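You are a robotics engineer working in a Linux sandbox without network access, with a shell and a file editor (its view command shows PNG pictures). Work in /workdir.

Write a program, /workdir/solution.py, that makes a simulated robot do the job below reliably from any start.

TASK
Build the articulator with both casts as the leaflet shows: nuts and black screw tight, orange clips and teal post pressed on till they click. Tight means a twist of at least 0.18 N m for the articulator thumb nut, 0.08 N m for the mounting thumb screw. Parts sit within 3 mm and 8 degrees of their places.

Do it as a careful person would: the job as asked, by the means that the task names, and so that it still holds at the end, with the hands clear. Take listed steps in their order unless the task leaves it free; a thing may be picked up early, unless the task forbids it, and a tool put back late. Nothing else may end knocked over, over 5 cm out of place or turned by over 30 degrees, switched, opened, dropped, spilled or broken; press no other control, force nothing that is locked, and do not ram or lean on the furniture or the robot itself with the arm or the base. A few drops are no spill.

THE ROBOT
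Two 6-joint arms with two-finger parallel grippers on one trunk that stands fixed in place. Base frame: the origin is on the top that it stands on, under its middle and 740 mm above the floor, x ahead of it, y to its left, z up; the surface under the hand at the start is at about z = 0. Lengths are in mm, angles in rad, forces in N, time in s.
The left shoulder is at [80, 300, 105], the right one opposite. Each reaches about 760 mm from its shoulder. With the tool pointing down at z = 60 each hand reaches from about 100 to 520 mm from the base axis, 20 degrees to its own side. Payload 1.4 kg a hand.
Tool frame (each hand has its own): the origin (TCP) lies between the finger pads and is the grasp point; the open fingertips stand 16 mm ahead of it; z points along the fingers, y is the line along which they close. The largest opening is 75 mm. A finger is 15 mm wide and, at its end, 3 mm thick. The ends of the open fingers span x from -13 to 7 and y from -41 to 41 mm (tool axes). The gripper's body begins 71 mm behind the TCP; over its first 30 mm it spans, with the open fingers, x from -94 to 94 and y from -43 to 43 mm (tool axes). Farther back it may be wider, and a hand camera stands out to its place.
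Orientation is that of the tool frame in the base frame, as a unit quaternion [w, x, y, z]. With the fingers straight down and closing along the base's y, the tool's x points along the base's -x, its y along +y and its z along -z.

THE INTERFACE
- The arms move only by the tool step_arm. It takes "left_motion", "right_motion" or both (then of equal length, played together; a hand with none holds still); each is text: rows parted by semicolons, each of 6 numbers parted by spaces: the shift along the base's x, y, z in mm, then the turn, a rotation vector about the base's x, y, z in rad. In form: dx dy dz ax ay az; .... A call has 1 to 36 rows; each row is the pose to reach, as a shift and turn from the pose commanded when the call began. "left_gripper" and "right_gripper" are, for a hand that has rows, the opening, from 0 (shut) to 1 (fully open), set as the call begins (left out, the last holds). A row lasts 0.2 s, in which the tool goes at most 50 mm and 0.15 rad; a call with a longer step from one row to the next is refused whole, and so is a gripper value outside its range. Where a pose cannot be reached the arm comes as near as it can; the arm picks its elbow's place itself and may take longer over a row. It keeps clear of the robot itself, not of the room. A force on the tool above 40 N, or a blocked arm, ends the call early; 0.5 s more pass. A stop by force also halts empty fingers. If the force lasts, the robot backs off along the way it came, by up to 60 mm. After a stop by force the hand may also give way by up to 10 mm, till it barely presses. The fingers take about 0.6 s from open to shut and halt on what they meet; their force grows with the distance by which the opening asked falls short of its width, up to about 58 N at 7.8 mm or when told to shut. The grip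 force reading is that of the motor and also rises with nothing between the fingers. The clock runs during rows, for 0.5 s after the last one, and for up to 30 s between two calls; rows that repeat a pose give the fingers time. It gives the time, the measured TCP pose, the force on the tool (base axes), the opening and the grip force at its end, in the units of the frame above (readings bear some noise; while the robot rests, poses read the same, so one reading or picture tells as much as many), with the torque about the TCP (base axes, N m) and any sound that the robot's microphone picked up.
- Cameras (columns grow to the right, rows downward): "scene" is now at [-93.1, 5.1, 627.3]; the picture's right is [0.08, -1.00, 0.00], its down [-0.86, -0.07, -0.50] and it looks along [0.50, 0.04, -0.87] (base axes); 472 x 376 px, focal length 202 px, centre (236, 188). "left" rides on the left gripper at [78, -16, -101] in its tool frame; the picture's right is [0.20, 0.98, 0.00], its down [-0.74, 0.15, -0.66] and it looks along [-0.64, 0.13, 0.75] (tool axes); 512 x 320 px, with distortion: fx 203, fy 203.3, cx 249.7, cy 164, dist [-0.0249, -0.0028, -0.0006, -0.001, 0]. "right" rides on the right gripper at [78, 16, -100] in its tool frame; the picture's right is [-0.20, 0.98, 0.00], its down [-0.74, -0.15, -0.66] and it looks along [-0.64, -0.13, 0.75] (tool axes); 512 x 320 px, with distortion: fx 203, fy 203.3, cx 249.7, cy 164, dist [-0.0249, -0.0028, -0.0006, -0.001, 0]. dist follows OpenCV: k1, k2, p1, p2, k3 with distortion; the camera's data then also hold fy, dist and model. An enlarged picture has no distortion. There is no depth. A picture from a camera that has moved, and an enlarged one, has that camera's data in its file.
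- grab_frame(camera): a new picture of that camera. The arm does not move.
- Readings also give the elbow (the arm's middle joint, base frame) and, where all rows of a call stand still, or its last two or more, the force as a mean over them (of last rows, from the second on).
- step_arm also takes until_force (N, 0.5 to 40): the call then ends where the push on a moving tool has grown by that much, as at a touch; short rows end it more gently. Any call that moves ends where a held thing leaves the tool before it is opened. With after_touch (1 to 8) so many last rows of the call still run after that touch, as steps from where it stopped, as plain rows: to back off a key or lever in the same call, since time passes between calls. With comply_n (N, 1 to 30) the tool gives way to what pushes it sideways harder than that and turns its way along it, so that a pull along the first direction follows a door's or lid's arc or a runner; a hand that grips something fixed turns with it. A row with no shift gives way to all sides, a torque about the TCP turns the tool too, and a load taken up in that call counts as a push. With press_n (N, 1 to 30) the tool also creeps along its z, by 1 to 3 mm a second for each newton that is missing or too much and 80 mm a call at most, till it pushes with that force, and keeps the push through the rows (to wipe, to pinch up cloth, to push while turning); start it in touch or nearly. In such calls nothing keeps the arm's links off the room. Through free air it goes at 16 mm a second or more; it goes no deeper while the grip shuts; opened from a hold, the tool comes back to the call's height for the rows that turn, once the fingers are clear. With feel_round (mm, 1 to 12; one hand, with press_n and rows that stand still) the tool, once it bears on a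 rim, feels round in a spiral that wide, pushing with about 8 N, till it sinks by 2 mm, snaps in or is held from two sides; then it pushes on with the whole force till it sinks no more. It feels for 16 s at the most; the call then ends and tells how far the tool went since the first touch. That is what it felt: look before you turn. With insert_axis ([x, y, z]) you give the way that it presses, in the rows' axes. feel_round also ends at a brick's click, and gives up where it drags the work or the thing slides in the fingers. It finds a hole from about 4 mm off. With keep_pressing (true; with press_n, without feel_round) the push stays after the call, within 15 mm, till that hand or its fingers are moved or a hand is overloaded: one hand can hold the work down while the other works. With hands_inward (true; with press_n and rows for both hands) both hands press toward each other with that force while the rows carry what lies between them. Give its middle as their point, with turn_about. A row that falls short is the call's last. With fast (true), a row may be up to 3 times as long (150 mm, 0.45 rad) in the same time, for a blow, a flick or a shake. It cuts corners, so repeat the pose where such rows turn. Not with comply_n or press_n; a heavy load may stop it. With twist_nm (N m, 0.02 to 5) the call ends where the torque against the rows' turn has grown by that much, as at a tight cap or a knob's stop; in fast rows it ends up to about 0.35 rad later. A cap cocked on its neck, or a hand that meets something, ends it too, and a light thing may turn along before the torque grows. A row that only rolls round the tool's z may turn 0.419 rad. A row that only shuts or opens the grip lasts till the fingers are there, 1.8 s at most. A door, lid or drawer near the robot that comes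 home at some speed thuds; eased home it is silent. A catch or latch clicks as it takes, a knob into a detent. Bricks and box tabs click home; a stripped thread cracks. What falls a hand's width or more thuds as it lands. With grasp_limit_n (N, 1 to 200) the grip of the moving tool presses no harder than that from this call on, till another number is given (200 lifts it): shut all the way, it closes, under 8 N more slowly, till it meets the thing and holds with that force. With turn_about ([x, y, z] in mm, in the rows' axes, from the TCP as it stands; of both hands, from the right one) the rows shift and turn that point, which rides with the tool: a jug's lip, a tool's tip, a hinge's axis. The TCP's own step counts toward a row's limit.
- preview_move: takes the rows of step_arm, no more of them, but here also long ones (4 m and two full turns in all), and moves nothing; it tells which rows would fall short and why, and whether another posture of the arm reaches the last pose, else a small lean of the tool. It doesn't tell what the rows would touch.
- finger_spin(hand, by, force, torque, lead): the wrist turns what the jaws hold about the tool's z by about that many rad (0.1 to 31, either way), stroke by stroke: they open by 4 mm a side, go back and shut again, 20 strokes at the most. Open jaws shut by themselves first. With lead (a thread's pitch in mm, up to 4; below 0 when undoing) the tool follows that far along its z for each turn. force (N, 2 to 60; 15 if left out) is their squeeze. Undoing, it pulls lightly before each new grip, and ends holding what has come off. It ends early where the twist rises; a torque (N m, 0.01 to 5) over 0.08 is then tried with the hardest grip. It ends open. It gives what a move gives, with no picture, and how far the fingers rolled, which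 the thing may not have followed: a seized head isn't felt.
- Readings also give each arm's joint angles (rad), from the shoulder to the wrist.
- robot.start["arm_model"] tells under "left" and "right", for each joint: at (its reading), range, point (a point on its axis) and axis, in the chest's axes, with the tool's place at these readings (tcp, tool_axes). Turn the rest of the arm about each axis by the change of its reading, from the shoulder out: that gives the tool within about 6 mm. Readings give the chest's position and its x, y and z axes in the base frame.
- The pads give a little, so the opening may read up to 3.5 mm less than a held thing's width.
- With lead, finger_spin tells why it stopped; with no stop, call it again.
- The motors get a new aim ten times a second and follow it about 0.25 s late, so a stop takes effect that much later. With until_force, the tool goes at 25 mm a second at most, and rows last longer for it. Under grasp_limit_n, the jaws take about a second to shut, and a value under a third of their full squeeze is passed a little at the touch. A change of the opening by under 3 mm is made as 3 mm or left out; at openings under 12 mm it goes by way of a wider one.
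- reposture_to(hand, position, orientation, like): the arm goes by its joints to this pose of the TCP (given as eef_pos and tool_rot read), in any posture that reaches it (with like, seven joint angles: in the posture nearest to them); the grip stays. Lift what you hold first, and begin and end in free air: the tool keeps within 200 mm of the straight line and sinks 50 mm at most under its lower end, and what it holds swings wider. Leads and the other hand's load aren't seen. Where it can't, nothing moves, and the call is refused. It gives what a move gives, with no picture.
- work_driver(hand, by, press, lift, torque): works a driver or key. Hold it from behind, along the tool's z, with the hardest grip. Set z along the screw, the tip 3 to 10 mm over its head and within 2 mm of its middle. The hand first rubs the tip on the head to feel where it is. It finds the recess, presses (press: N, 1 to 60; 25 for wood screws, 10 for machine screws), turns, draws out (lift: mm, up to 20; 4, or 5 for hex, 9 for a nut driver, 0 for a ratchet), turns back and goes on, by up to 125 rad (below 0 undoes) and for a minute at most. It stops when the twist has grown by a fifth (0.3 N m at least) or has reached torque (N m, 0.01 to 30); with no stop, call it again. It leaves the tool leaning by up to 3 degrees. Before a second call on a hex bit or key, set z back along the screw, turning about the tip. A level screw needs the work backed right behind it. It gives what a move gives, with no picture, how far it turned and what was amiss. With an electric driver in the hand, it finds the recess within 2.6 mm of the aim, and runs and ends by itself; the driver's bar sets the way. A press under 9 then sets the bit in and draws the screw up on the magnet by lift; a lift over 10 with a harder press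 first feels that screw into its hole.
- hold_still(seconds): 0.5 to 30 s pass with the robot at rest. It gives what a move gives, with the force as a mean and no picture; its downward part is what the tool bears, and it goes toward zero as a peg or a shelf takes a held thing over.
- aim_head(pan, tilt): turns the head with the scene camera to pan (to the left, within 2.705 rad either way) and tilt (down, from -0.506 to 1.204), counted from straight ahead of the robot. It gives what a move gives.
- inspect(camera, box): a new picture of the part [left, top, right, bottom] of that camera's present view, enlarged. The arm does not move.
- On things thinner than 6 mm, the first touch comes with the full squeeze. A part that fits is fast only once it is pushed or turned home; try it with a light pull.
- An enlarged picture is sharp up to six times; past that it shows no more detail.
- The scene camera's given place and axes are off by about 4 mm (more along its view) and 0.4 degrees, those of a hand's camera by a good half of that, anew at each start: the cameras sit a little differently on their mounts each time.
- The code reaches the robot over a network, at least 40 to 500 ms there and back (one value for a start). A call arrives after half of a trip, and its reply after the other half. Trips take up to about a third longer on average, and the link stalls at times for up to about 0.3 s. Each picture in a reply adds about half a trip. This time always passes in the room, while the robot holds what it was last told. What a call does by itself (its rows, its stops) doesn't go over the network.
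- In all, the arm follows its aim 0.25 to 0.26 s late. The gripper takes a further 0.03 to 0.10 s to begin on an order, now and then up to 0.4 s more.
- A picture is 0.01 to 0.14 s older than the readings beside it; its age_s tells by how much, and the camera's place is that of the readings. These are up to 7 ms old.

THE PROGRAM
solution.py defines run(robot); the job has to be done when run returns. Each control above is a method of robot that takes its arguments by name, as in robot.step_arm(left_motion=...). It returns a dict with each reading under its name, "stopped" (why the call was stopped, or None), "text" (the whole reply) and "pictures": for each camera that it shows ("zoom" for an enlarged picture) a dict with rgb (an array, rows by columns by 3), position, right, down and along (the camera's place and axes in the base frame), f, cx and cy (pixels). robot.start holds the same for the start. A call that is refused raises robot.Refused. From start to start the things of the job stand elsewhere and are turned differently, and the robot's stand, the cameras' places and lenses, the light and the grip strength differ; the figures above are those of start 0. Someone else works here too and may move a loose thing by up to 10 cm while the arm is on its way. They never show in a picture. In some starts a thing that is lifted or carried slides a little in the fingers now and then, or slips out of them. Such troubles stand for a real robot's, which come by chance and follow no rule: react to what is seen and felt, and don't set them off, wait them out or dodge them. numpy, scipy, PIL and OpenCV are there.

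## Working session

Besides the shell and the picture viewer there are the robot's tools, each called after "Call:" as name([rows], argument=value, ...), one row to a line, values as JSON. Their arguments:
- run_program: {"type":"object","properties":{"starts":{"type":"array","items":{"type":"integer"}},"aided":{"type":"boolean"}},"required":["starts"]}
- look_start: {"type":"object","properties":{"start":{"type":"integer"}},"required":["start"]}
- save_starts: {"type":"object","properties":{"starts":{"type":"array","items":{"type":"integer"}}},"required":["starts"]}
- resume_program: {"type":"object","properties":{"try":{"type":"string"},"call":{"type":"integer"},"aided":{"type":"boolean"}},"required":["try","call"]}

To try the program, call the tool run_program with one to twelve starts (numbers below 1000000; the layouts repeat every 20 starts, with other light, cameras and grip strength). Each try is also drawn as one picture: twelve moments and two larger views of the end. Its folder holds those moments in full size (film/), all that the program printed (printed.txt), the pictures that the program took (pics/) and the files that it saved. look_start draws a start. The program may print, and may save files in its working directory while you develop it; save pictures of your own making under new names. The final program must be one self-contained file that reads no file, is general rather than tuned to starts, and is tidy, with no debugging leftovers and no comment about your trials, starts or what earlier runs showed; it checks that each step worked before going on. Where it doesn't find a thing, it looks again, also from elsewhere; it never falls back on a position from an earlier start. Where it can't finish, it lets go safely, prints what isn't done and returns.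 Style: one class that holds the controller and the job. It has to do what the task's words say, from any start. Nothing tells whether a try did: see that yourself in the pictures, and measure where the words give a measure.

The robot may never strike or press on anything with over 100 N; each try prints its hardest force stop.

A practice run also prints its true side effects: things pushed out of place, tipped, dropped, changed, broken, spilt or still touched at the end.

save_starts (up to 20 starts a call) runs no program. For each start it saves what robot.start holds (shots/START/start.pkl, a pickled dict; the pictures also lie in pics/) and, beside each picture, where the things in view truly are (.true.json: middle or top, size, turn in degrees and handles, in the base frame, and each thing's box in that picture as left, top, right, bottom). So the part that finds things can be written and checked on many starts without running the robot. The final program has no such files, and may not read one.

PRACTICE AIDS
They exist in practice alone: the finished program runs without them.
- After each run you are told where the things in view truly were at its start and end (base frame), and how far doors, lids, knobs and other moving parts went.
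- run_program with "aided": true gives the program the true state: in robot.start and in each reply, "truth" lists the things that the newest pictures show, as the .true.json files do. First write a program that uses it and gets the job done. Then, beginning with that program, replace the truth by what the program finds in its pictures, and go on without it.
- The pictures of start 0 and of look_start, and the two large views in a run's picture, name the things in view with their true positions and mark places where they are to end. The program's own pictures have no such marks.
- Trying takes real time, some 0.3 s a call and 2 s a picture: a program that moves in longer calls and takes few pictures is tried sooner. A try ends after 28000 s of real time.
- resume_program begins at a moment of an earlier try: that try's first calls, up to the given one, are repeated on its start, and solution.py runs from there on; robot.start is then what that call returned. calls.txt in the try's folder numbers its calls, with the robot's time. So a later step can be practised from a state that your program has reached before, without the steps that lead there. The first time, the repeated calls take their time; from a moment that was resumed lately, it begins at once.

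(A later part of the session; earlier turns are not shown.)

```bash
cd /workdir && cat src/kit.py && cat src/geo.py | head -150
```

```text
# ---------------------------------------------------------------------------------------------- the kit

def kind(name, *solids, **facts):
    """A kind of part. Its frame is at its foot; x points to the articulator's back when it is built in.

    symmetry  how many turns about z look alike; 0 for a round part
    rest      height of its foot over the mat where it lies ready
    rough     how far its true outline may lie from the model's
    colour    middle and spread of its tint, relative to the mat's
    grips     (direction in degrees, x, y, width) of each way to take it; direction None means any
    spare     more such ways, with their heights, for a part that is hard to get at
    tips      height of the fingertips over its foot when it is held
    squeeze   grip force in N
    tilt      the best tilt of the hand, in degrees
    entry     how far over its seat it first meets what guides it
    span      distance from its axis of the features that must meet
    proud     how far over its place it stays until it is screwed down or pressed on
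    torque    the twist in N m to tighten it with, well over what it needs
    clicks    whether it is pressed on
    on_arm    whether it goes onto or through the upper arm, which has some play
    stands    whether it can be stood on its foot
    """
    usual = dict(symmetry=1, rest=0.0, rough=0.1, spare=[], squeeze=30, tilt=15, span=0.0, proud=0.0,
                 torque=0.0, clicks=False, on_arm=False, stands=True)
    return Record(name=name, shape=shape(*solids), **{**usual, **facts})


BOTH = (1, -1)
CAST = mirrored((25, 20), (20, 27), (8, 29.5), (-19, 22), (-29, 0))
TEETH = mirrored((17, 26), (0, 24), (-14, 17), (-23, 5))
KEY = mirrored((9.5, 12), (-9.5, 4.7))
CAST_GRIPS = [(0, 8, 0, 59), (180, 8, 0, 59), (90, -2, 0, 54), (-90, -2, 0, 54),
              (60, -1, -8, 58), (-120, -1, -8, 58), (-60, -1, 8, 58), (120, -1, 8, 58)]
GREY = ((0.15, -0.11, 0.25), (0.08, 0.07, 0.48))
WOOD = ((0.35, -0.39, 0.1), (0.06, 0.08, 0.4))
WHITE = ((0.19, -0.17, 0.45), (0.08, 0.07, 0.42))

MAT = kind("mat", prism(rounded(box(239.9, 959.6), 3), -5, 0, 0, 2.1), symmetry=2, rough=0.5,
           colour=((0, 0, -0.1), (0.08, 0.07, 0.35)))
BASE = kind(
    "base", prism(rounded(mirrored((95.8, 77.8), (51.7, 77.8), (-81.8, 23.9)), 7.7), 0, 13.9, 2.5, 0.8),
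    *(peg((74, 60 * s), 4, 13.9, 103.8, 105, 2.8) for s in BOTH),
    *(peg((0, 18 * s), 3.05, 13.9, 16.2, 21, 1.5) for s in BOTH), peg((-62, 0), 4.1, 13.9, 14.4, 21, 2.5),
    colour=((0.13, -0.1, -0.4), (0.07, 0.07, 0.28)), rough=0.15)
HOLDER = kind("holder", prism(box(75.6, 31.3), 0, 21.4), symmetry=2, rough=0.4,
              colour=((0.05, -0.05, -0.8), (0.09, 0.09, 0.48)))
SLEEVE = kind(
    "sleeve", prism(circle(9.56), 0, 62, 0.67, 0.67), mark(circle(4.43), 62), mark(circle(4.43), 0),
    symmetry=0, colour=GREY, grips=[(None, 0, 0, 19)], tips=36, entry=91)
BRIDGE = kind(
    "bridge", prism(rounded(box(150, 24), 5.7), 0, 12, 0.55, 0.55),
    *(mark(circle(4.47, (60 * s, 0)), z) for s in BOTH for z in (0, 12)),
    *(loft([(box(8.1, 6.1, (20 * s, 7.5 * t)), 12), (box(8.1, 6.1, (20 * s, 7.5 * t)), 33),
            (box(5.7, 2.2, (20 * s, 8.3 * t)), 36)], joined=0) for s in BOTH for t in BOTH),
    symmetry=2, colour=GREY, grips=[(d, x, 0, 24) for d in (0, 180) for x in (0, 10, -10)],
    spare=[(d, x, 0, 24, 6) for d in (0, 180) for x in (40, -40)], tips=1.5, squeeze=45, entry=29, span=60)
NUT = kind(
    "thumb nut", prism(circle(13.8), 5.1, 15, 0.1, 1.1), prism(circle(9.2), 0, 5.1, 0.3, joined=1),
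    mark(circle(4.3), 15), mark(circle(4.3), 0),
    symmetry=0, rough=0.2, colour=((0.31, -0.64, -0.2), (0.13, 0.22, 0.45)),
    grips=[(None, 0, 0, 27.6)], tips=3, entry=9.5, proud=7.5, torque=0.3)
LOWER_PLATE = kind(
    "lower plate", prism(circle(27.95, corners=60), 0, 10, 0.1, 1),
    *(mark(circle(3.32, (0, 18 * s)), 10) for s in BOTH), prism(KEY, 10, 15, 0, 1.3, seen=False),
    mark(inset(KEY, 1.3), 15), colour=((-0.32, 0.33, -0.1), (0.16, 0.14, 0.35)),
    grips=[(None, 0, 0, 56)], tips=1.5, entry=7, span=18)
TABLE = kind(
    "pin table", prism(circle(16), 0, 13.9, 0.9, 0.8), mark(circle(5.2), 0),
    symmetry=0, rough=0.2, colour=WHITE, grips=[(None, 0, 0, 32)], tips=2, entry=7)
LOWER_CAST = kind(
    "lower cast", prism(CAST, 0, 16.1, 0.9, 0.8), prism(TEETH, 16.1, 28, seen=False),
    colour=((0.25, -0.52, 0.15), (0.09, 0.14, 0.42)), grips=CAST_GRIPS, tips=3, entry=5, span=12)
WAX = kind(
    "wax bite", prism(rounded(mirrored((16.8, 28.5), (-3, 27.2), (-17.6, 19.9), (-25.3, 8.1)), 4.3), 0, 9, 0.7),
    rough=0.25, colour=((0.88, 0.38, 0), (0.35, 0.22, 0.5)), tips=1.5, squeeze=6, entry=5, span=20,
    grips=[(0, 8, 0, 56), (180, 8, 0, 56), (90, -4, 0, 42), (-90, -4, 0, 42)])
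UPPER_CAST = kind(
    "upper cast", prism(CAST, 12.3, 28.2, 0.4, 0.7), prism(TEETH, 0, 12.3, seen=False),
    prism(KEY, 28.2, 33, 0, 1.3, seen=False), colour=WHITE, grips=CAST_GRIPS, tips=13, entry=5, span=20)
UPPER_PLATE = kind(
    "upper plate", prism(circle(27.97, corners=60), 0, 12.4, 0.15, 1.5), mark(circle(6.3), 12.4),
    mark(mirrored((-13, 6.2), (-25.4, 0)), 12.4), colour=((-0.55, -0.53, -0.17), (0.27, 0.17, 0.35)),
    grips=[(None, 0, 0, 56)], tips=2, entry=5, span=12)
ARM = kind(
    "upper arm", prism(rounded(box(155, 30.5, (1.5, 0)), 3.9), 0, 8, 0.45, 0.45),
    prism(circle(3.35, corners=20), -30.1, 30.1, 0.5, 0.5, frame=twist([74.6, 0, 4, 90 * DEG, 0, 0])),
    peg((40, 0), 3.5, 8, 13.5, 15.7, 2.2),
    *(mark(rim, z) for rim in (circle(4.8), circle(5.3, (-62, 0))) for z in (0, 8)),
    rest=7, rough=0.15, colour=GREY, grips=[(0, 4, 0, 30.5), (180, 4, 0, 30.5)],
    spare=[(d, x, 0, 30.5, 4) for d in (0, 180) for x in (35, -30)], tips=1, squeeze=50, entry=20, span=74)
CLIP = kind(
    "clip", prism(rounded(box(27.9, 15.05), 2.9), 0, 13.1, 0.75, 0.75), mark(box(22.5, 9.5), 0),
    symmetry=2, colour=((0.62, -0.8, -0.1), (0.17, 0.32, 0.48)), grips=[(0, 0, 0, 15), (180, 0, 0, 15)],
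    tips=2.5, squeeze=200, tilt=10, entry=6.5, span=10, proud=1.3, clicks=True)
POST = kind(
    "post", prism(circle(7.44), 0, 28, 0.35, 2.1), mark(circle(4.7), 0),
    symmetry=0, colour=((-0.72, -0.13, -0.35), (0.32, 0.13, 0.45)), grips=[(None, 0, 0, 15)],
    tips=10, squeeze=200, tilt=10, entry=7.5, proud=0.7, clicks=True, on_arm=True)
PIN = kind(
    "incisal pin", prism(circle(7.45), 80, 96, 0.1, 1.5),
    loft([(circle(radius, corners=20), z) for radius, z in ((0.9, 0), (3.5, 4.5), (3.5, 80))], joined=1),
    symmetry=0, colour=((1.05, -0.28, -0.35), (0.32, 0.22, 0.45)), grips=[(None, 0, 0, 15)],
    spare=[(None, 0, 0, 7, z) for z in (55, 25)], tips=80, squeeze=45, entry=75, on_arm=True, stands=False)
SCREW = kind(
    "thumb screw", prism(circle(13.2), 14.4, 26, 0.9, 0.9), prism(circle(3, corners=20), 0, 14.4, 1, joined=1),
    symmetry=0, rest=10.5, rough=0.2, colour=((0.17, -0.15, -0.8), (0.08, 0.07, 0.42)),
    grips=[(None, 0, 0, 26.4)], tips=18, entry=6, proud=6, torque=0.2, on_arm=True, stands=False)

# The leaflet's order: each part with its place on the base as x, y, z and a turn in degrees.
LEAFLET = [
    (SLEEVE, 74, -60, 14, 0), (SLEEVE, 74, 60, 14, 0), (BRIDGE, 74, 0, 76, 90),
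    (NUT, 74, 60, 88, 0), (NUT, 74, -60, 88, 0), (LOWER_PLATE, 0, 0, 14, 0), (TABLE, -62, 0, 14, 0),
    (LOWER_CAST, -2, 0, 24, 0), (WAX, -0.5, 0, 48.2, 0), (UPPER_CAST, -2, 0, 53.4, 0), (UPPER_PLATE, 0, 0, 81.4, 0),
    (ARM, 0, 0, 94, 0), (CLIP, 74, -20, 105.2, 0), (CLIP, 74, 20, 105.2, 0),
    (POST, 40, 0, 102, 0), (PIN, -62, 0, 26.5, 0), (SCREW, 0, 0, 90.5, 0)]
"""Builds the dental articulator with both casts, in the order of its leaflet.

Every thing is modelled as a few convex solids. One Kalman filter holds the poses of all things together
with the errors of both arms and of the cameras, and is corrected by fitting the models' outlines to the
edges in each picture. Lengths are in mm and angles in rad, unless a name or comment says degrees.
"""
from itertools import product
from types import SimpleNamespace as Record

import cv2
import numpy as np
from scipy.ndimage import uniform_filter

DEG = np.pi / 180


# ---------------------------------------------------------------------------------------------- poses

def turn(vector):
    return cv2.Rodrigues(np.array(vector, float))[0]


def rotvec(rotation):
    return cv2.Rodrigues(np.ascontiguousarray(rotation[:3, :3]))[0].ravel()


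def pose(shift=(0, 0, 0), rotation=np.eye(3)):
    result = np.eye(4)
    result[:3, :3], result[:3, 3] = rotation, shift
    return result


def twist(six):
    return pose(six[:3], turn(six[3:]))


def flat(x, y, z, yaw=0.0):
    return twist([x, y, z, 0, 0, yaw])


def up(height):
    return pose((0, 0, height))


def inverse(frame):
    return pose(-frame[:3, :3].T @ frame[:3, 3], frame[:3, :3].T)


def apply(frame, points):
    return np.asarray(points) @ frame[:3, :3].T + frame[:3, 3]


def skew(v):
    return np.array([[0, -v[2], v[1]], [v[2], 0, -v[0]], [-v[1], v[0], 0]])


def cross(a, b):
    return a[..., [1, 2, 0]] * b[..., [2, 0, 1]] - a[..., [2, 0, 1]] * b[..., [1, 2, 0]]


def adjoint(frame):
    """Carries a twist (shift, turn) from a frame's own axes into those of its parent."""
    result = np.zeros((6, 6))
    result[:3, :3] = result[3:, 3:] = frame[:3, :3]
    result[:3, 3:] = skew(frame[:3, 3]) @ frame[:3, :3]
    return result


def norm(a):
    return np.linalg.norm(a, axis=-1)


def unit(a):
    return a / (norm(a)[..., None] + 1e-12)


def heading(frame):
    return np.arctan2(frame[1, 0], frame[0, 0])


def lean(frame):
    return np.arccos(np.clip(frame[2, 2], -1, 1))


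def all_round(count, spins):
    """Rotations that point z in so many directions spread evenly over the sphere, each with some spins about z."""
    return np.array([turn([0, 0, 2.4 * k]) @ turn([0, np.arccos(height), 0]) @ turn([0, 0, spin])
                     for k, height in enumerate(np.linspace(1, -1, count)) for spin in spins])


def pointing_down(yaw, tilt):
    """Tool orientation with the fingers down, tilted toward the direction yaw, closing across it."""
    return turn([0, 0, yaw]) @ turn([0, -tilt, 0]) @ np.diag([-1.0, 1.0, -1.0])


def raised(tool, height):
    """A tool pose drawn back by so much, as nearly straight up as the gap between the fingers allows."""
    return pose(height * unit([0, 0, 1] - tool[2, 1] * tool[:3, 1])) @ tool


# ---------------------------------------------------------------------------------------------- solids

def circle(radius, centre=(0, 0), corners=40):
    angles = (np.arange(corners) + 0.5) * 2 * np.pi / corners
    return centre + radius * np.c_[np.cos(angles), np.sin(angles)]


def mirrored(*half):
    return np.array(list(half) + [(x, -y) for x, y in half[::-1] if y], float)


def box(length, width, centre=(0, 0)):
    return mirrored((length / 2, width / 2), (-length / 2, width / 2)) + centre


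def inset(polygon, depth):
    side = unit(np.roll(polygon, -1, 0) - polygon)
    after = np.c_[side[:, 1], -side[:, 0]]
    before = np.roll(after, 1, 0)
    return polygon - depth * (after + before) / (1 + (after * before).sum(1))[:, None]


def rounded(polygon, radius):
    core = inset(polygon, radius)
    side = np.roll(core, -1, 0) - core
    after = np.arctan2(-side[:, 0], side[:, 1])
    before = np.roll(after, 1)
    angles = before[:, None] + np.linspace(0, 1, 4) * ((after - before) % (2 * np.pi))[:, None]
    return (core[:, None] + radius * np.dstack([np.cos(angles), np.sin(angles)])).reshape(-1, 2)


def loft(rings, frame=np.eye(4), seen=True, joined=None):
    """A convex solid through rings (polygon, height). It hides what is behind it; its outline is looked
    for in pictures if seen, apart from the rim of a joined end (0: bottom, 1: top)."""
    grid = apply(frame, [np.c_[polygon, np.full(len(polygon), z)] for polygon, z in rings])
    levels, corners = grid.shape[:2]
    following = np.roll(grid, -1, 1)
    walls = cross(following[1:] - grid[:-1], grid[1:] - following[:-1]).reshape(-1, 3)
    normals = unit(np.vstack([walls, -frame[:3, 2], frame[:3, 2]]))
    vertices = grid.reshape(-1, 3)
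    vertex = np.arange(levels * corners).reshape(levels, corners)
    wall, cap = vertex[:-1], len(walls)
    edges = np.vstack([
        np.c_[vertex.ravel(), np.roll(vertex, -1, 1).ravel(),
              np.r_[np.full(corners, cap), wall.ravel()], np.r_[wall.ravel(), np.full(corners, cap + 1)]],
        np.c_[wall.ravel(), vertex[1:].ravel(), wall.ravel(), np.roll(wall, 1, 1).ravel()]])
    along = [np.linspace(vertices[a], vertices[b], 1 + int(norm(vertices[a] - vertices[b]) / 5), False)
             for a, b in edges[:, :2]]
    points = np.vstack(along)
    points = points[np.unique(np.round(points / 2.5), axis=0, return_index=True)[1]]
```

```bash
cd /workdir && sed -n 1,470p src/act.py
```

```text
    # ------------------------------------------------------------------ looking

    def picture(self, camera):
        picture = self.call("grab_frame", camera=camera.name)["pictures"][camera.name]
        view = make_view(picture, camera)
        view.good = self.take_in(view)
        assembly = self.family(self.base)
        if self.base.known and support(view.hits, assembly, 1) < 0.55:
            seen = sum(len(view.hits.get(t.name, [])) for t in assembly)
            self.base.known = seen < 120 or self.refit(view, self.base, (6, 6, 0), (0, 0, 3))
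        return view

    def enlarge(self, wide, points):
        """Takes in an enlarged picture of the part of a wide one that shows these points."""
        pixels = project(wide, apply(inverse(self.where(wide.camera)), points))
        pixels = np.clip(pixels, 0, wide.size)
        size = wide.size * np.clip(((np.ptp(pixels, axis=0) + 12) / wide.size).max(), 1 / 6, 0.7)
        corner = np.clip((pixels.min(0) + pixels.max(0) - size) / 2, 0, wide.size - size)
        reply = self.call("inspect", camera=wide.camera.name, box=[int(v) for v in np.r_[corner, corner + size]])
        view = make_view(reply["pictures"]["zoom"], wide.camera)
        view.good = self.take_in(view)
        return view

    def look_at(self, hand, part, also=()):
        """A wide and a close look at a part, and at more points. Tells whether it is where it was thought."""
        view = self.picture(hand.camera)
        if part.known:
            view = self.enlarge(view, np.vstack([apply(self.where(part), part.kind.shape.points), *also]))
        return part.known and support(view.hits, [part]) > 0.55

    def look_around(self, hand, part, shift, degrees):
        """Searches a close picture for a part that is off by about so much. Tells whether it was found."""
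        body = part.kind.shape
        around = np.vstack([apply(self.where(part), body.points) + step * norm(shift) for step in BOTH])
        return self.refit(self.enlarge(self.picture(hand.camera), around), part, shift, degrees)

    def scan_from_head(self):
        wide, views = self.picture(self.head), []
        for y in (120, -120, -360, 360):
            corners = np.c_[box(300, 320, (0, y)), np.full(4, 20)]
            views.append(self.enlarge(wide, apply(self.where(self.mat), corners)))
            self.seek_all(views[-1])
        return views

    def lookout(self, hand, bearing, facing, radius=215):
        """A tool pose over the hand's side of the table. Both angles are degrees toward the other side."""
        bearing, facing = np.array([bearing, facing]) * (-DEG if hand.name == "left" else DEG)
        place = hand.foot.anchor[:2, 3] + radius * np.array([np.cos(bearing), np.sin(bearing)])
        return pose((*place, 170), pointing_down(facing, 0))

    def scan_from_hand(self, hand, bearing, facing):
        self.travel(hand, self.lookout(hand, bearing, facing), None if hand.held else WIDEST)
        views = [self.picture(hand.camera)]
        if not views[0].good:
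            return []
        self.seek_all(views[0])
        if not all(t.known for t in self.things):
            below = box(210, 150, (0, self.relative(hand, self.mat)[0][1, 3]))
            views.append(self.enlarge(views[0], apply(self.where(self.mat), np.c_[below, np.full(4, 15)])))
            self.seek_all(views[1])
        return views

    def survey(self):
        """Finds everything, and learns each arm's errors from a few postures."""
        for tilt in (1.05, 1.2, 0.85):
            self.call("aim_head", pan=0.0, tilt=tilt)
            if self.find_mat(self.call("grab_frame", camera="scene")["pictures"]["scene"]):
                break
        else:
            raise RuntimeError("the mat isn't in sight")
        self.scan_from_head()
        for hand in self.hands:
            for angles in ((5, 5), (45, 70), (0, 90), (-25, -90)):
                self.scan_from_hand(hand, *angles)
            self.park(hand)

    def viewpoint(self, hand, point, side, part):
        """The cost and the tool's pose of the best look at a point from the arm's side (0), or from its left or
        right (1, -1), with the fingers out of the line of sight."""
        best = np.inf, None
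        for distance, tilt, degrees in product((85, 125, 170), (15, 0, 30), (100, 75, 50)):
            rotation = pointing_down(self.bearing(hand, pose(point)) + side * degrees * DEG, tilt * DEG)
            where = pose(point - rotation @ [13, 0, distance], rotation)
            cost = (distance - 85 + abs(tilt - 15) + 100 - degrees) / 5
            if cost < best[0]:
                cost += self.awkwardness(hand, where, WIDEST, 0, part)
                best = min(best, (cost, where), key=lambda option: option[0])
        return best

    def circle_round(self, part, point):
        """Close views of a point from three sides, and the hand that took them."""
        self.assume(part, pose(point - part.kind.shape.middle), (0, 0, 0), (0, 0, 0))
        part.known, views = False, []
        plans = [(hand, [self.viewpoint(hand, point, side, part) for side in (1, 0, -1)]) for hand in self.hands]
        hand, plan = min(plans, key=lambda pair: sum(min(cost, 60) for cost, _ in pair[1]))
        self.park(self.other(hand))
        around = point + np.c_[circle(min(part.kind.shape.radius, 60) + 45, corners=8), np.zeros(8)]
        for where in (where for cost, where in plan if cost < np.inf):
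            self.travel(hand, where, WIDEST)
            views.append(self.remember(self.enlarge(self.picture(hand.camera), around), part))
        return views, hand

    def examine(self, part, point):
        """Looks for a part that may lie anyhow near a point. Tells whether it was found."""
        for _ in range(3):
            views, hand = self.circle_round(part, point)
            found = self.recognise(views, part, point) if views else None
            share = self.colour_share(views, part, found.where) if found else 0
            if share < 0.45:
                break
            aim, point = point, apply(found.where, part.kind.shape.middle)
            if share > 0.6 and found.score > 0.48 and norm((point - aim)[:2]) < 50:
                self.assume(part, found.where, (0, 0, 0), (0, 0, 0))
                self.jostle(part, 1, 0.5, 2)
                part.fallen = True
                part.known = self.look_at(hand, part) or self.look_around(hand, part, (1, 1, 1), (2, 2, 2))
                if part.known:
                    break
        return part.known

    def search(self, thing):
        """Looks for a thing from everywhere until it is found, first where it last was."""
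        if thing.known:
            return
        last = np.r_[apply(self.where(self.mat if thing.anchor is None else thing), thing.kind.shape.middle)[:2], 18]
        if thing.fallen and self.examine(thing, last):
            return
        hands, views = self.hands[::1 if last[1] > 0 else -1], []
        for lookouts in (((-25, -90), (0, 90), (40, 90)), ((20, -70), (0, 0), (55, 55), (-45, -45), (-30, 60))):
            for hand in hands:
                self.park(self.other(hand))
                for angles in lookouts:
                    views += [self.remember(view, thing) for view in self.scan_from_hand(hand, *angles)]
                    if thing.known:
                        return
            self.park(hands[1])
            views += [self.remember(view, thing) for view in self.scan_from_head()]
            tried = []
            while thing in self.parts and not thing.known and len(tried) < 5:
                tried.append(self.glimpse(views, thing, last, tried))
                self.examine(thing, tried[-1])
            if thing.known:
                return
        raise RuntimeError(f"the {thing.name} isn't to be found")

    # ------------------------------------------------------------------ moving an arm

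    def other(self, hand):
        return self.hands[hand is self.hands[0]]

    @staticmethod
    def bearing(hand, where):
        away = where[:2, 3] - hand.foot.anchor[:2, 3]
        return np.arctan2(away[1], away[0])

    def solve(self, hand, goal, joints=None):
        """Readings at which the true tool comes nearest to a pose, and its miss in mm plus degrees."""
        if joints is None:
            bearing = self.bearing(hand, goal)
            roll = (heading(goal) - bearing) % (2 * np.pi) - np.pi
            joints = [bearing * hand.axes[0, 2], 0.4, 1.4, 1.0, 1.57, roll * hand.axes[5, 2]]
            joints = np.clip(joints, hand.low, hand.high)
        last = np.inf
        for _ in range(40):
            where, _, screws, _ = self.posture(hand, joints)
            miss = np.r_[goal[:3, 3] - where[:3, 3], 20 * rotvec(goal @ inverse(where))]
            if norm(miss) < 0.01 or abs(last - norm(miss)) < 0.005 * norm(miss):
                break
            slopes = np.vstack([screws[:3] + cross(screws[3:].T, where[:3, 3]).T, 20 * screws[3:]])
            wish = slopes.T @ miss
            slopes *= ~((joints <= hand.low) & (wish < 0) | (joints >= hand.high) & (wish > 0))
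            step = np.linalg.solve(slopes.T @ slopes + np.eye(6), slopes.T @ miss)
            joints = np.clip(joints + step / max(1, np.abs(step).max() / 0.4), hand.low, hand.high)
            last = norm(miss)
        return joints, norm(miss[:3]) + norm(miss[3:]) / 20 / DEG

    def drive(self, hand, postures, opening=None, rest=2, **options):
        """Takes the arm through postures, one a row or more if need be. Tells whether nothing stopped it."""
        aims, limits = [hand.aim], np.array([48, 0.145]) * (3 if options.get("fast") else 1)
        for joints in postures + postures[-1:] * rest:
            step = inverse(self.kinematics(hand, aims[-1])[0]) @ self.kinematics(hand, joints + hand.lag)[0]
            share = (np.array([norm(step[:3, 3]), norm(rotvec(step))]) / limits).max()
            aims += list(np.linspace(aims[-1], joints + hand.lag, 2 + int(share) + int(share / 1.5))[1:])
        if opening is not None:
            options[hand.name + "_gripper"] = float(np.clip(opening / WIDEST, 0, 1))
        for first in range(1, len(aims), 36):
            origin, rows = self.kinematics(hand, hand.aim)[0], [np.zeros(6)]
            for aim in aims[first:first + 36]:
                where = self.kinematics(hand, aim)[0]
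                rotation = rotvec(where @ inverse(origin))
                rotation = min(rotation, rotation - 2 * np.pi * unit(rotation), key=lambda r: norm(r - rows[-1][3:]))
                rows.append(np.r_[where[:3, 3] - origin[:3, 3], rotation])
            text = "; ".join(" ".join(f"{value:.5f}" for value in row) for row in rows[1:])
            reply = self.call("step_arm", **{hand.name + "_motion": text}, **options)
            self.forget(hand.play, PLAY)
            stopped = reply["stopped"] or any("out of reach" in key for key in reply)
            hand.aim = hand.joints + hand.lag if stopped else aim
            if hand.held and hand.width < 2.5:
                part, hand.held = hand.held, None
                self.lose(part, True)
                raise InterruptedError(f"the {part.name} slipped from the fingers")
            if stopped:
                return False
        return True

    def aimed(self, hand):
        """The posture that the arm is told to have, whatever holds it back."""
        return hand.aim - hand.lag

    def rest_free(self, hand, share=1.0):
        """Notes how far the arm trails its command while it touches nothing."""
        hand.lag = hand.lag + share * (hand.aim - self.joints(hand) - hand.lag)

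    def relax(self, hand):
        self.drive(hand, [self.joints(hand)])

    def line(self, hand, joints, goals, step):
        """Postures that take the tool from where these joints have it straight from pose to pose."""
        postures = []
        for goal in goals:
            start = self.posture(hand, joints)[0]
            shift, rotation = goal[:3, 3] - start[:3, 3], rotvec(goal @ inverse(start))
            count = 1 + int(max(norm(shift) / step, norm(rotation) / 0.1))
            for share in np.arange(1, count + 1) / count:
                where = pose(start[:3, 3] + share * shift, turn(share * rotation) @ start[:3, :3])
                joints = self.solve(hand, where, joints)[0]
                postures.append(joints)
        return postures

    def glide(self, hand, goal, step=8, **options):
        return self.drive(hand, self.line(hand, self.aimed(hand), [goal], step), **options)

    def run_up(self, hand, joints):
        """Postures that reach one with every joint turning as it will when the tool goes on down, so that
        friction leaves the same offset each time."""
        lower = self.solve(hand, up(-20) @ self.posture(hand, joints)[0], joints)[0]
        back = np.where(lower > joints - 3e-4, STICKING, -STICKING)
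        return [np.clip(joints - share * back, hand.low, hand.high) for share in (1, 1, 1, 0.6, 0.3, 0.1, 0)]

    def gaps(self, hand, where, body, ignore=()):
        """Distances from the gripper with its tool at a pose, and from what it holds, to each thing."""
        moving = [(body, where)]
        if hand.held:
            moving.append((hand.held.kind.shape, where @ self.relative(hand.held, hand)[0]))
        return np.array([min(gap(*mover, t.kind.shape, self.where(t)) for mover in moving)
                         for t in self.things if t.anchor is not None and t is not hand.held and t not in ignore])

    def self_gap(self, hand, joints, body):
        """By how much the gripper and wrist keep farther from the robot itself than it demands."""
        as_read, points, _ = self.kinematics(hand, joints)
        links = arm_links(points)[:2] + [(FOOT, np.eye(4)), (MAST, inverse(hand.foot.anchor))]
        wrist = norm(apply(hand.foot.anchor, points[3:])[:, :2]).min() - 95
        return min(wrist, *(gap(body, as_read, *link) - kept for link, kept in zip(links, (15, 3, 9, 15))))

    def make_way(self, hand, where, joints, body, nearest, margin):
        """Shifts a tool pose outward until it is clear of the robot, and up until it is clear of all else.
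        Returns its posture."""
        for _ in range(60):
            joints = self.solve(hand, where, joints)[0]
            outward = where[:2, 3] - hand.foot.anchor[:2, 3]
            if norm(outward) < nearest or norm(outward) < 420 and self.self_gap(hand, joints, body) < margin:
                where[:2, 3] += 8 * unit(unit(outward) + [0.7, 0])
            elif where[2, 3] < 300 and self.gaps(hand, self.posture(hand, joints)[0], body).min() < 16:
                where[2, 3] += 6
            else:
                break
        return joints

    def route(self, hand, start, goal, body, margin):
        """Tool poses on a way from over one pose, round the robot and over everything else, to over another."""
        first, last = self.aimed(hand), self.solve(hand, goal)[0]
        count = 2 + int(max(norm(goal[:3, 3] - start[:3, 3]) / 25, np.abs(last - first).max() / 0.1))
        floor = MAT_TOP + 16 + (40 + hand.held.kind.tips if hand.held else 70)
        floor *= norm(goal[:2, 3] - start[:2, 3]) > 40 or norm(rotvec(goal @ inverse(start))) > 20 * DEG
        nearest = min(190, *(norm((end - hand.foot.anchor)[:2, 3]) for end in (start, goal))) - 1
        stations, postures, height = [], [first], 0.0
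        for share in np.linspace(0, 1, count):
            where = self.posture(hand, first + share * (last - first))[0]
            where[:3, 3] = start[:3, 3] + share * (goal[:3, 3] - start[:3, 3])
            where[2, 3] = max(where[2, 3], height - 24, floor)
            postures.append(self.make_way(hand, where, postures[-1], body, nearest, margin))
            stations.append(where)
            height = where[2, 3]
        heights = np.array([where[2, 3] for where in stations])
        heights = np.minimum(np.maximum.accumulate(heights), np.maximum.accumulate(heights[::-1])[::-1])
        padded = np.pad(heights, 1, "edge")
        heights = np.maximum.reduce([padded[:-2], heights, padded[2:]])
        for where, joints, height in zip(stations, postures[1:], heights):
            if height > where[2, 3]:
                where[2, 3] = height
                self.make_way(hand, where, joints, body, nearest, margin)
        return stations

    def travel(self, hand, goal, opening=None):
        """Goes up, over everything in the way and down to a pose."""
        for margin in (8, 16, 26):
            start = self.posture(hand, self.aimed(hand))[0]
            stations = self.route(hand, start, goal, self.gripper(hand, max(hand.width, opening or 0)), margin)
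            leaving, arriving = (up(np.clip((station - end)[2, 3], 0, 40)) @ end
                                 for station, end in ((stations[0], start), (stations[-1], goal)))
            if norm((stations[0] - start)[:3, 3]) > 4:
                self.drive(hand, self.line(hand, self.aimed(hand), [leaving, stations[0]], 12), rest=1)
            postures = self.line(hand, self.aimed(hand), stations[1:], 35)
            postures += postures[-1:] * 2 + self.line(hand, postures[-1], [arriving, goal], 10)
            if self.drive(hand, postures[:-1] + self.run_up(hand, postures[-1]), opening):
                self.rest_free(hand)
                return
        self.balked.append((hand, goal))
        raise InterruptedError(f"the {hand.name} arm was stopped on its way")

    def park(self, hand):
        goal = self.lookout(hand, -40, -40, 250)
        if norm((self.where(hand) - goal)[:3, 3]) > 30:
            self.travel(hand, goal)

    # ------------------------------------------------------------------ choosing a grip

    def floor_gap(self, where, body):
        corners, sag = outmost(body)
        return (self.over_floor(apply(where, corners)) - sag).min()

    def overhang(self, where, body, part):
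        """How far a gripper reaches toward the leaflets behind the mat, beyond both the mat and a part."""
        on_mat = inverse(self.where(self.mat))
        corners = apply(on_mat @ where, outmost(body)[0])
        farthest = apply(on_mat @ self.where(part), part.kind.shape.points)[:, 0].max()
        return max((corners[:, 0] - corners[:, 2] / 3).max() - max(farthest, 115), 0)

    def awkwardness(self, hand, where, opening, rise, part):
        """The cost of working with the tool at a pose, and up to rise above it; infinite if that can't be."""
        body, stretch = self.gripper(hand, opening), norm(where[:2, 3] - hand.foot.anchor[:2, 3])
        overhang = self.overhang(where, body, part)
        if (norm(where[:2, 3] - self.other(hand).foot.anchor[:2, 3]) < 220 or overhang > 25
                or self.floor_gap(where, body) < -1):
            return np.inf
        joints, miss = self.solve(hand, where)
        if miss > 0.3:
            return np.inf
        higher, miss = self.solve(hand, up(rise) @ where, joints)
        if miss > 0.3:
            return np.inf
        to_itself = min(self.self_gap(hand, joints, body), self.self_gap(hand, higher, body))
        held, hand.held = hand.held, None
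        gaps = np.r_[self.gaps(hand, where, body, (part, self.mat)), to_itself + 6]
        hand.held = held
        if gaps.min() < 0.5:
            return np.inf
        slack = np.minimum(np.minimum(joints, higher) - hand.low, hand.high - np.maximum(joints, higher))
        balks = sum(its_hand is hand and norm((failed - where)[:2, 3]) < 12
                    and norm(rotvec(failed @ inverse(where))) < 12 * DEG for its_hand, failed in self.balked)
        return ((np.maximum(12 - gaps, 0) ** 2).sum() / 20 + 150 * (np.maximum(0.25 - slack, 0) ** 2).sum()
                + 0.3 * joints[5] ** 2 + (stretch / 350) ** 2 + overhang ** 2 / 15 + 3 * max(2 - to_itself, 0)
                + 30 * balks)

    def to_take(self, grip, part, where):
        tool = where @ grip.tool
        if tool[2, 2] > -0.5:
            return np.inf
        return self.awkwardness(grip.hand, tool, grip.width + 10, 40, part) + 60 * tool[2, 1] ** 2

    def to_seat(self, grip, part, seat):
        return self.awkwardness(grip.hand, seat @ grip.tool, grip.width + 10, part.kind.entry + 8, part)

    @staticmethod
    def likenesses(its_kind):
        count = its_kind.symmetry or 24
        return [flat(0, 0, 0, 2 * np.pi * k / count) for k in range(count)]

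    def grips(self, its_kind):
        """Each way to hold a part, the best tilts first. Those alike but for the part's symmetry share a key."""
        for tilt in sorted((0, 5, 10, 15, 20, 25, 30, 35, 42), key=lambda t: abs(t - its_kind.tilt)):
            for direction, x, y, width in its_kind.grips:
                for degrees in range(0, 360, 15) if direction is None else [direction]:
                    rotation = pointing_down(degrees * DEG, tilt * DEG)
                    tip = np.array([x, y, its_kind.tips + 6 * np.sin(tilt * DEG)])
                    for hand in self.hands:
                        yield Record(hand=hand, tool=pose(tip - rotation @ [-1, 0, 16], rotation), width=width,
                                     cost=((tilt - its_kind.tilt) / 10) ** 2,
                                     key=(hand.name, tilt, x, degrees if its_kind.symmetry else 0))

    @staticmethod
    def pinches(its_kind, lies):
        """Each way for the fingers to close on a part: a frame in it whose y is that line, and the width."""
        body, level = its_kind.shape, np.arctan2(lies[2, 1], lies[2, 0])
        for direction, x, y, width, z in [(*grip, body.middle[2]) for grip in its_kind.grips] + its_kind.spare:
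            for yaw in level + np.arange(0, 360, 15) * DEG if direction is None else [direction * DEG]:
                yield flat(x, y, z, yaw), width
        for sign, (axis, width) in product(BOTH, (([0, 0, 90 * DEG], body.size[0]), ([90 * DEG, 0, 0], body.size[2]))):
            if width < 63:
                yield pose(body.middle, turn(sign * np.array(axis))), width

    def odd_grips(self, part, lies):
        """Each way to take a part from above however it lies, with the fingertips as low as they can go."""
        for (pinch, width), tilt in product(self.pinches(part.kind, lies), range(-175, 181, 5)):
            tool = lies @ pinch @ pose(rotation=pointing_down(0, tilt * DEG)) @ pose((1, 0, -16))
            if tool[2, 2] > -0.6 or abs(tool[2, 1]) > 0.45:
                continue
            for hand in self.hands:
                depth = min(self.floor_gap(tool, self.gripper(hand, width + 18)) - 1.2, 6)
                in_part = inverse(lies) @ raised(tool, -depth)
                if depth > -2.5 and gap(self.gripper(hand, width + 4), in_part, part.kind.shape, np.eye(4)) > 0:
                    cost = max(2 - depth, 0) ** 2 / 3 + norm(pinch[:3, 3] - part.kind.shape.middle) / 5
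                    yield Record(hand=hand, tool=in_part, width=width, tilt=tilt, cost=cost,
                                 key=(hand.name, in_part.tobytes()))

    def slanting_grips(self, part):
        """The ways to take a fallen pin or screw by its head, so that it can be brought upright in the hand."""
        for grip in self.odd_grips(part, self.where(part)):
            if abs(grip.tilt) < 65 and abs(grip.tool[2, 1]) < 0.1 and grip.width == part.kind.grips[0][3]:
                grip.cost += ((grip.tilt - 10) / 20) ** 2
                yield grip

    def choose_grip(self, part, lies, seat):
        """The best grip to take a part where it lies and put it on a seat; either pose may be None."""
        best, at_seat = Record(cost=np.inf), {}
        grips = self.slanting_grips(part) if part.fallen and not part.kind.stands else self.grips(part.kind)
        for grip in grips:
            if grip.cost + at_seat.get(grip.key, 0) >= best.cost:
                continue
            if lies is not None:
                grip.cost += self.to_take(grip, part, lies)
            if seat is not None and grip.cost < best.cost:
                if grip.key not in at_seat:
                    at_seat[grip.key] = min(self.to_seat(grip, part, seat @ turned)
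                                            for turned in self.likenesses(part.kind))
                grip.cost += at_seat[grip.key]
            if grip.cost < best.cost:
                best = grip
        return best

    def room(self, part, where):
        taken = [(t.kind.shape, self.where(t)) for t in self.things[1:] if t.anchor is not None and t is not part]
        return min(gap(part.kind.shape, where, *other) for other in taken + self.trestles)

    def free_spots(self, part, hands):
        """Places on the mat with room for a part, those that the hands reach best first."""
        spots = [self.where(self.mat) @ flat(x, y, 0) for x in range(-70, 71, 35) for y in range(-400, 401, 40)]
        spots = [spot for spot in spots if self.room(part, spot) > 24]
        return sorted(spots, key=lambda spot: sum((norm((spot - h.foot.anchor)[:2, 3]) - 280) ** 2 for h in hands))

    def to_lay(self, grip, part, where):
        return self.to_take(grip, part, where) if self.room(part, where) > 15 else np.inf

    def changeover(self, part, seat):
        """A grip and a free pose on the mat to bring a part to, from where it is easily taken to its seat."""
        lies = self.where(part)
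        first, second = self.choose_grip(part, lies, None), self.choose_grip(part, None, seat)
        best = np.inf, first, None
        if first.cost + second.cost == np.inf or not (part.kind.stands or part.fallen):
            return best
        stance = np.eye(4) if part.kind.stands else resting(part.kind.shape, lies[:3, :3])
        for spot in self.free_spots(part, (first.hand, second.hand))[:6]:
            poses = [spot @ flat(0, 0, 0, degrees * DEG) @ stance for degrees in range(0, 360, 30)]
            down, again = (np.array([self.to_lay(grip, part, where) for where in poses]) for grip in (first, second))
            alike = part.kind.symmetry or (len(poses) if part.kind.stands else 1)
            costs = first.cost + second.cost + down + np.tile(again.reshape(alike, -1).min(0), alike)
            if costs.min() < best[0]:
                best = costs.min(), first, poses[costs.argmin()]
        return best

    def stances(self, part, grip):
        """Costs and poses in which a held part touches a floor at the origin and can be let go, with the hand
        tilted along x. It should come to rest upright, else on its side, and topple little to get there."""
        body, (corners, sag) = part.kind.shape, outmost(self.gripper(grip.hand, grip.width + 10))
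        topples = np.arctan2(body.size[:2].min() / 2, body.middle[2]) * part.kind.stands
        found = []
        for tilt, roll in product(range(-60, 61, 5), (0, 45, -45)):
            where = resting(body, turn([roll * DEG, 0, 0]) @ pointing_down(0, tilt * DEG) @ grip.tool[:3, :3].T)
            slant = lean(where) / DEG
```

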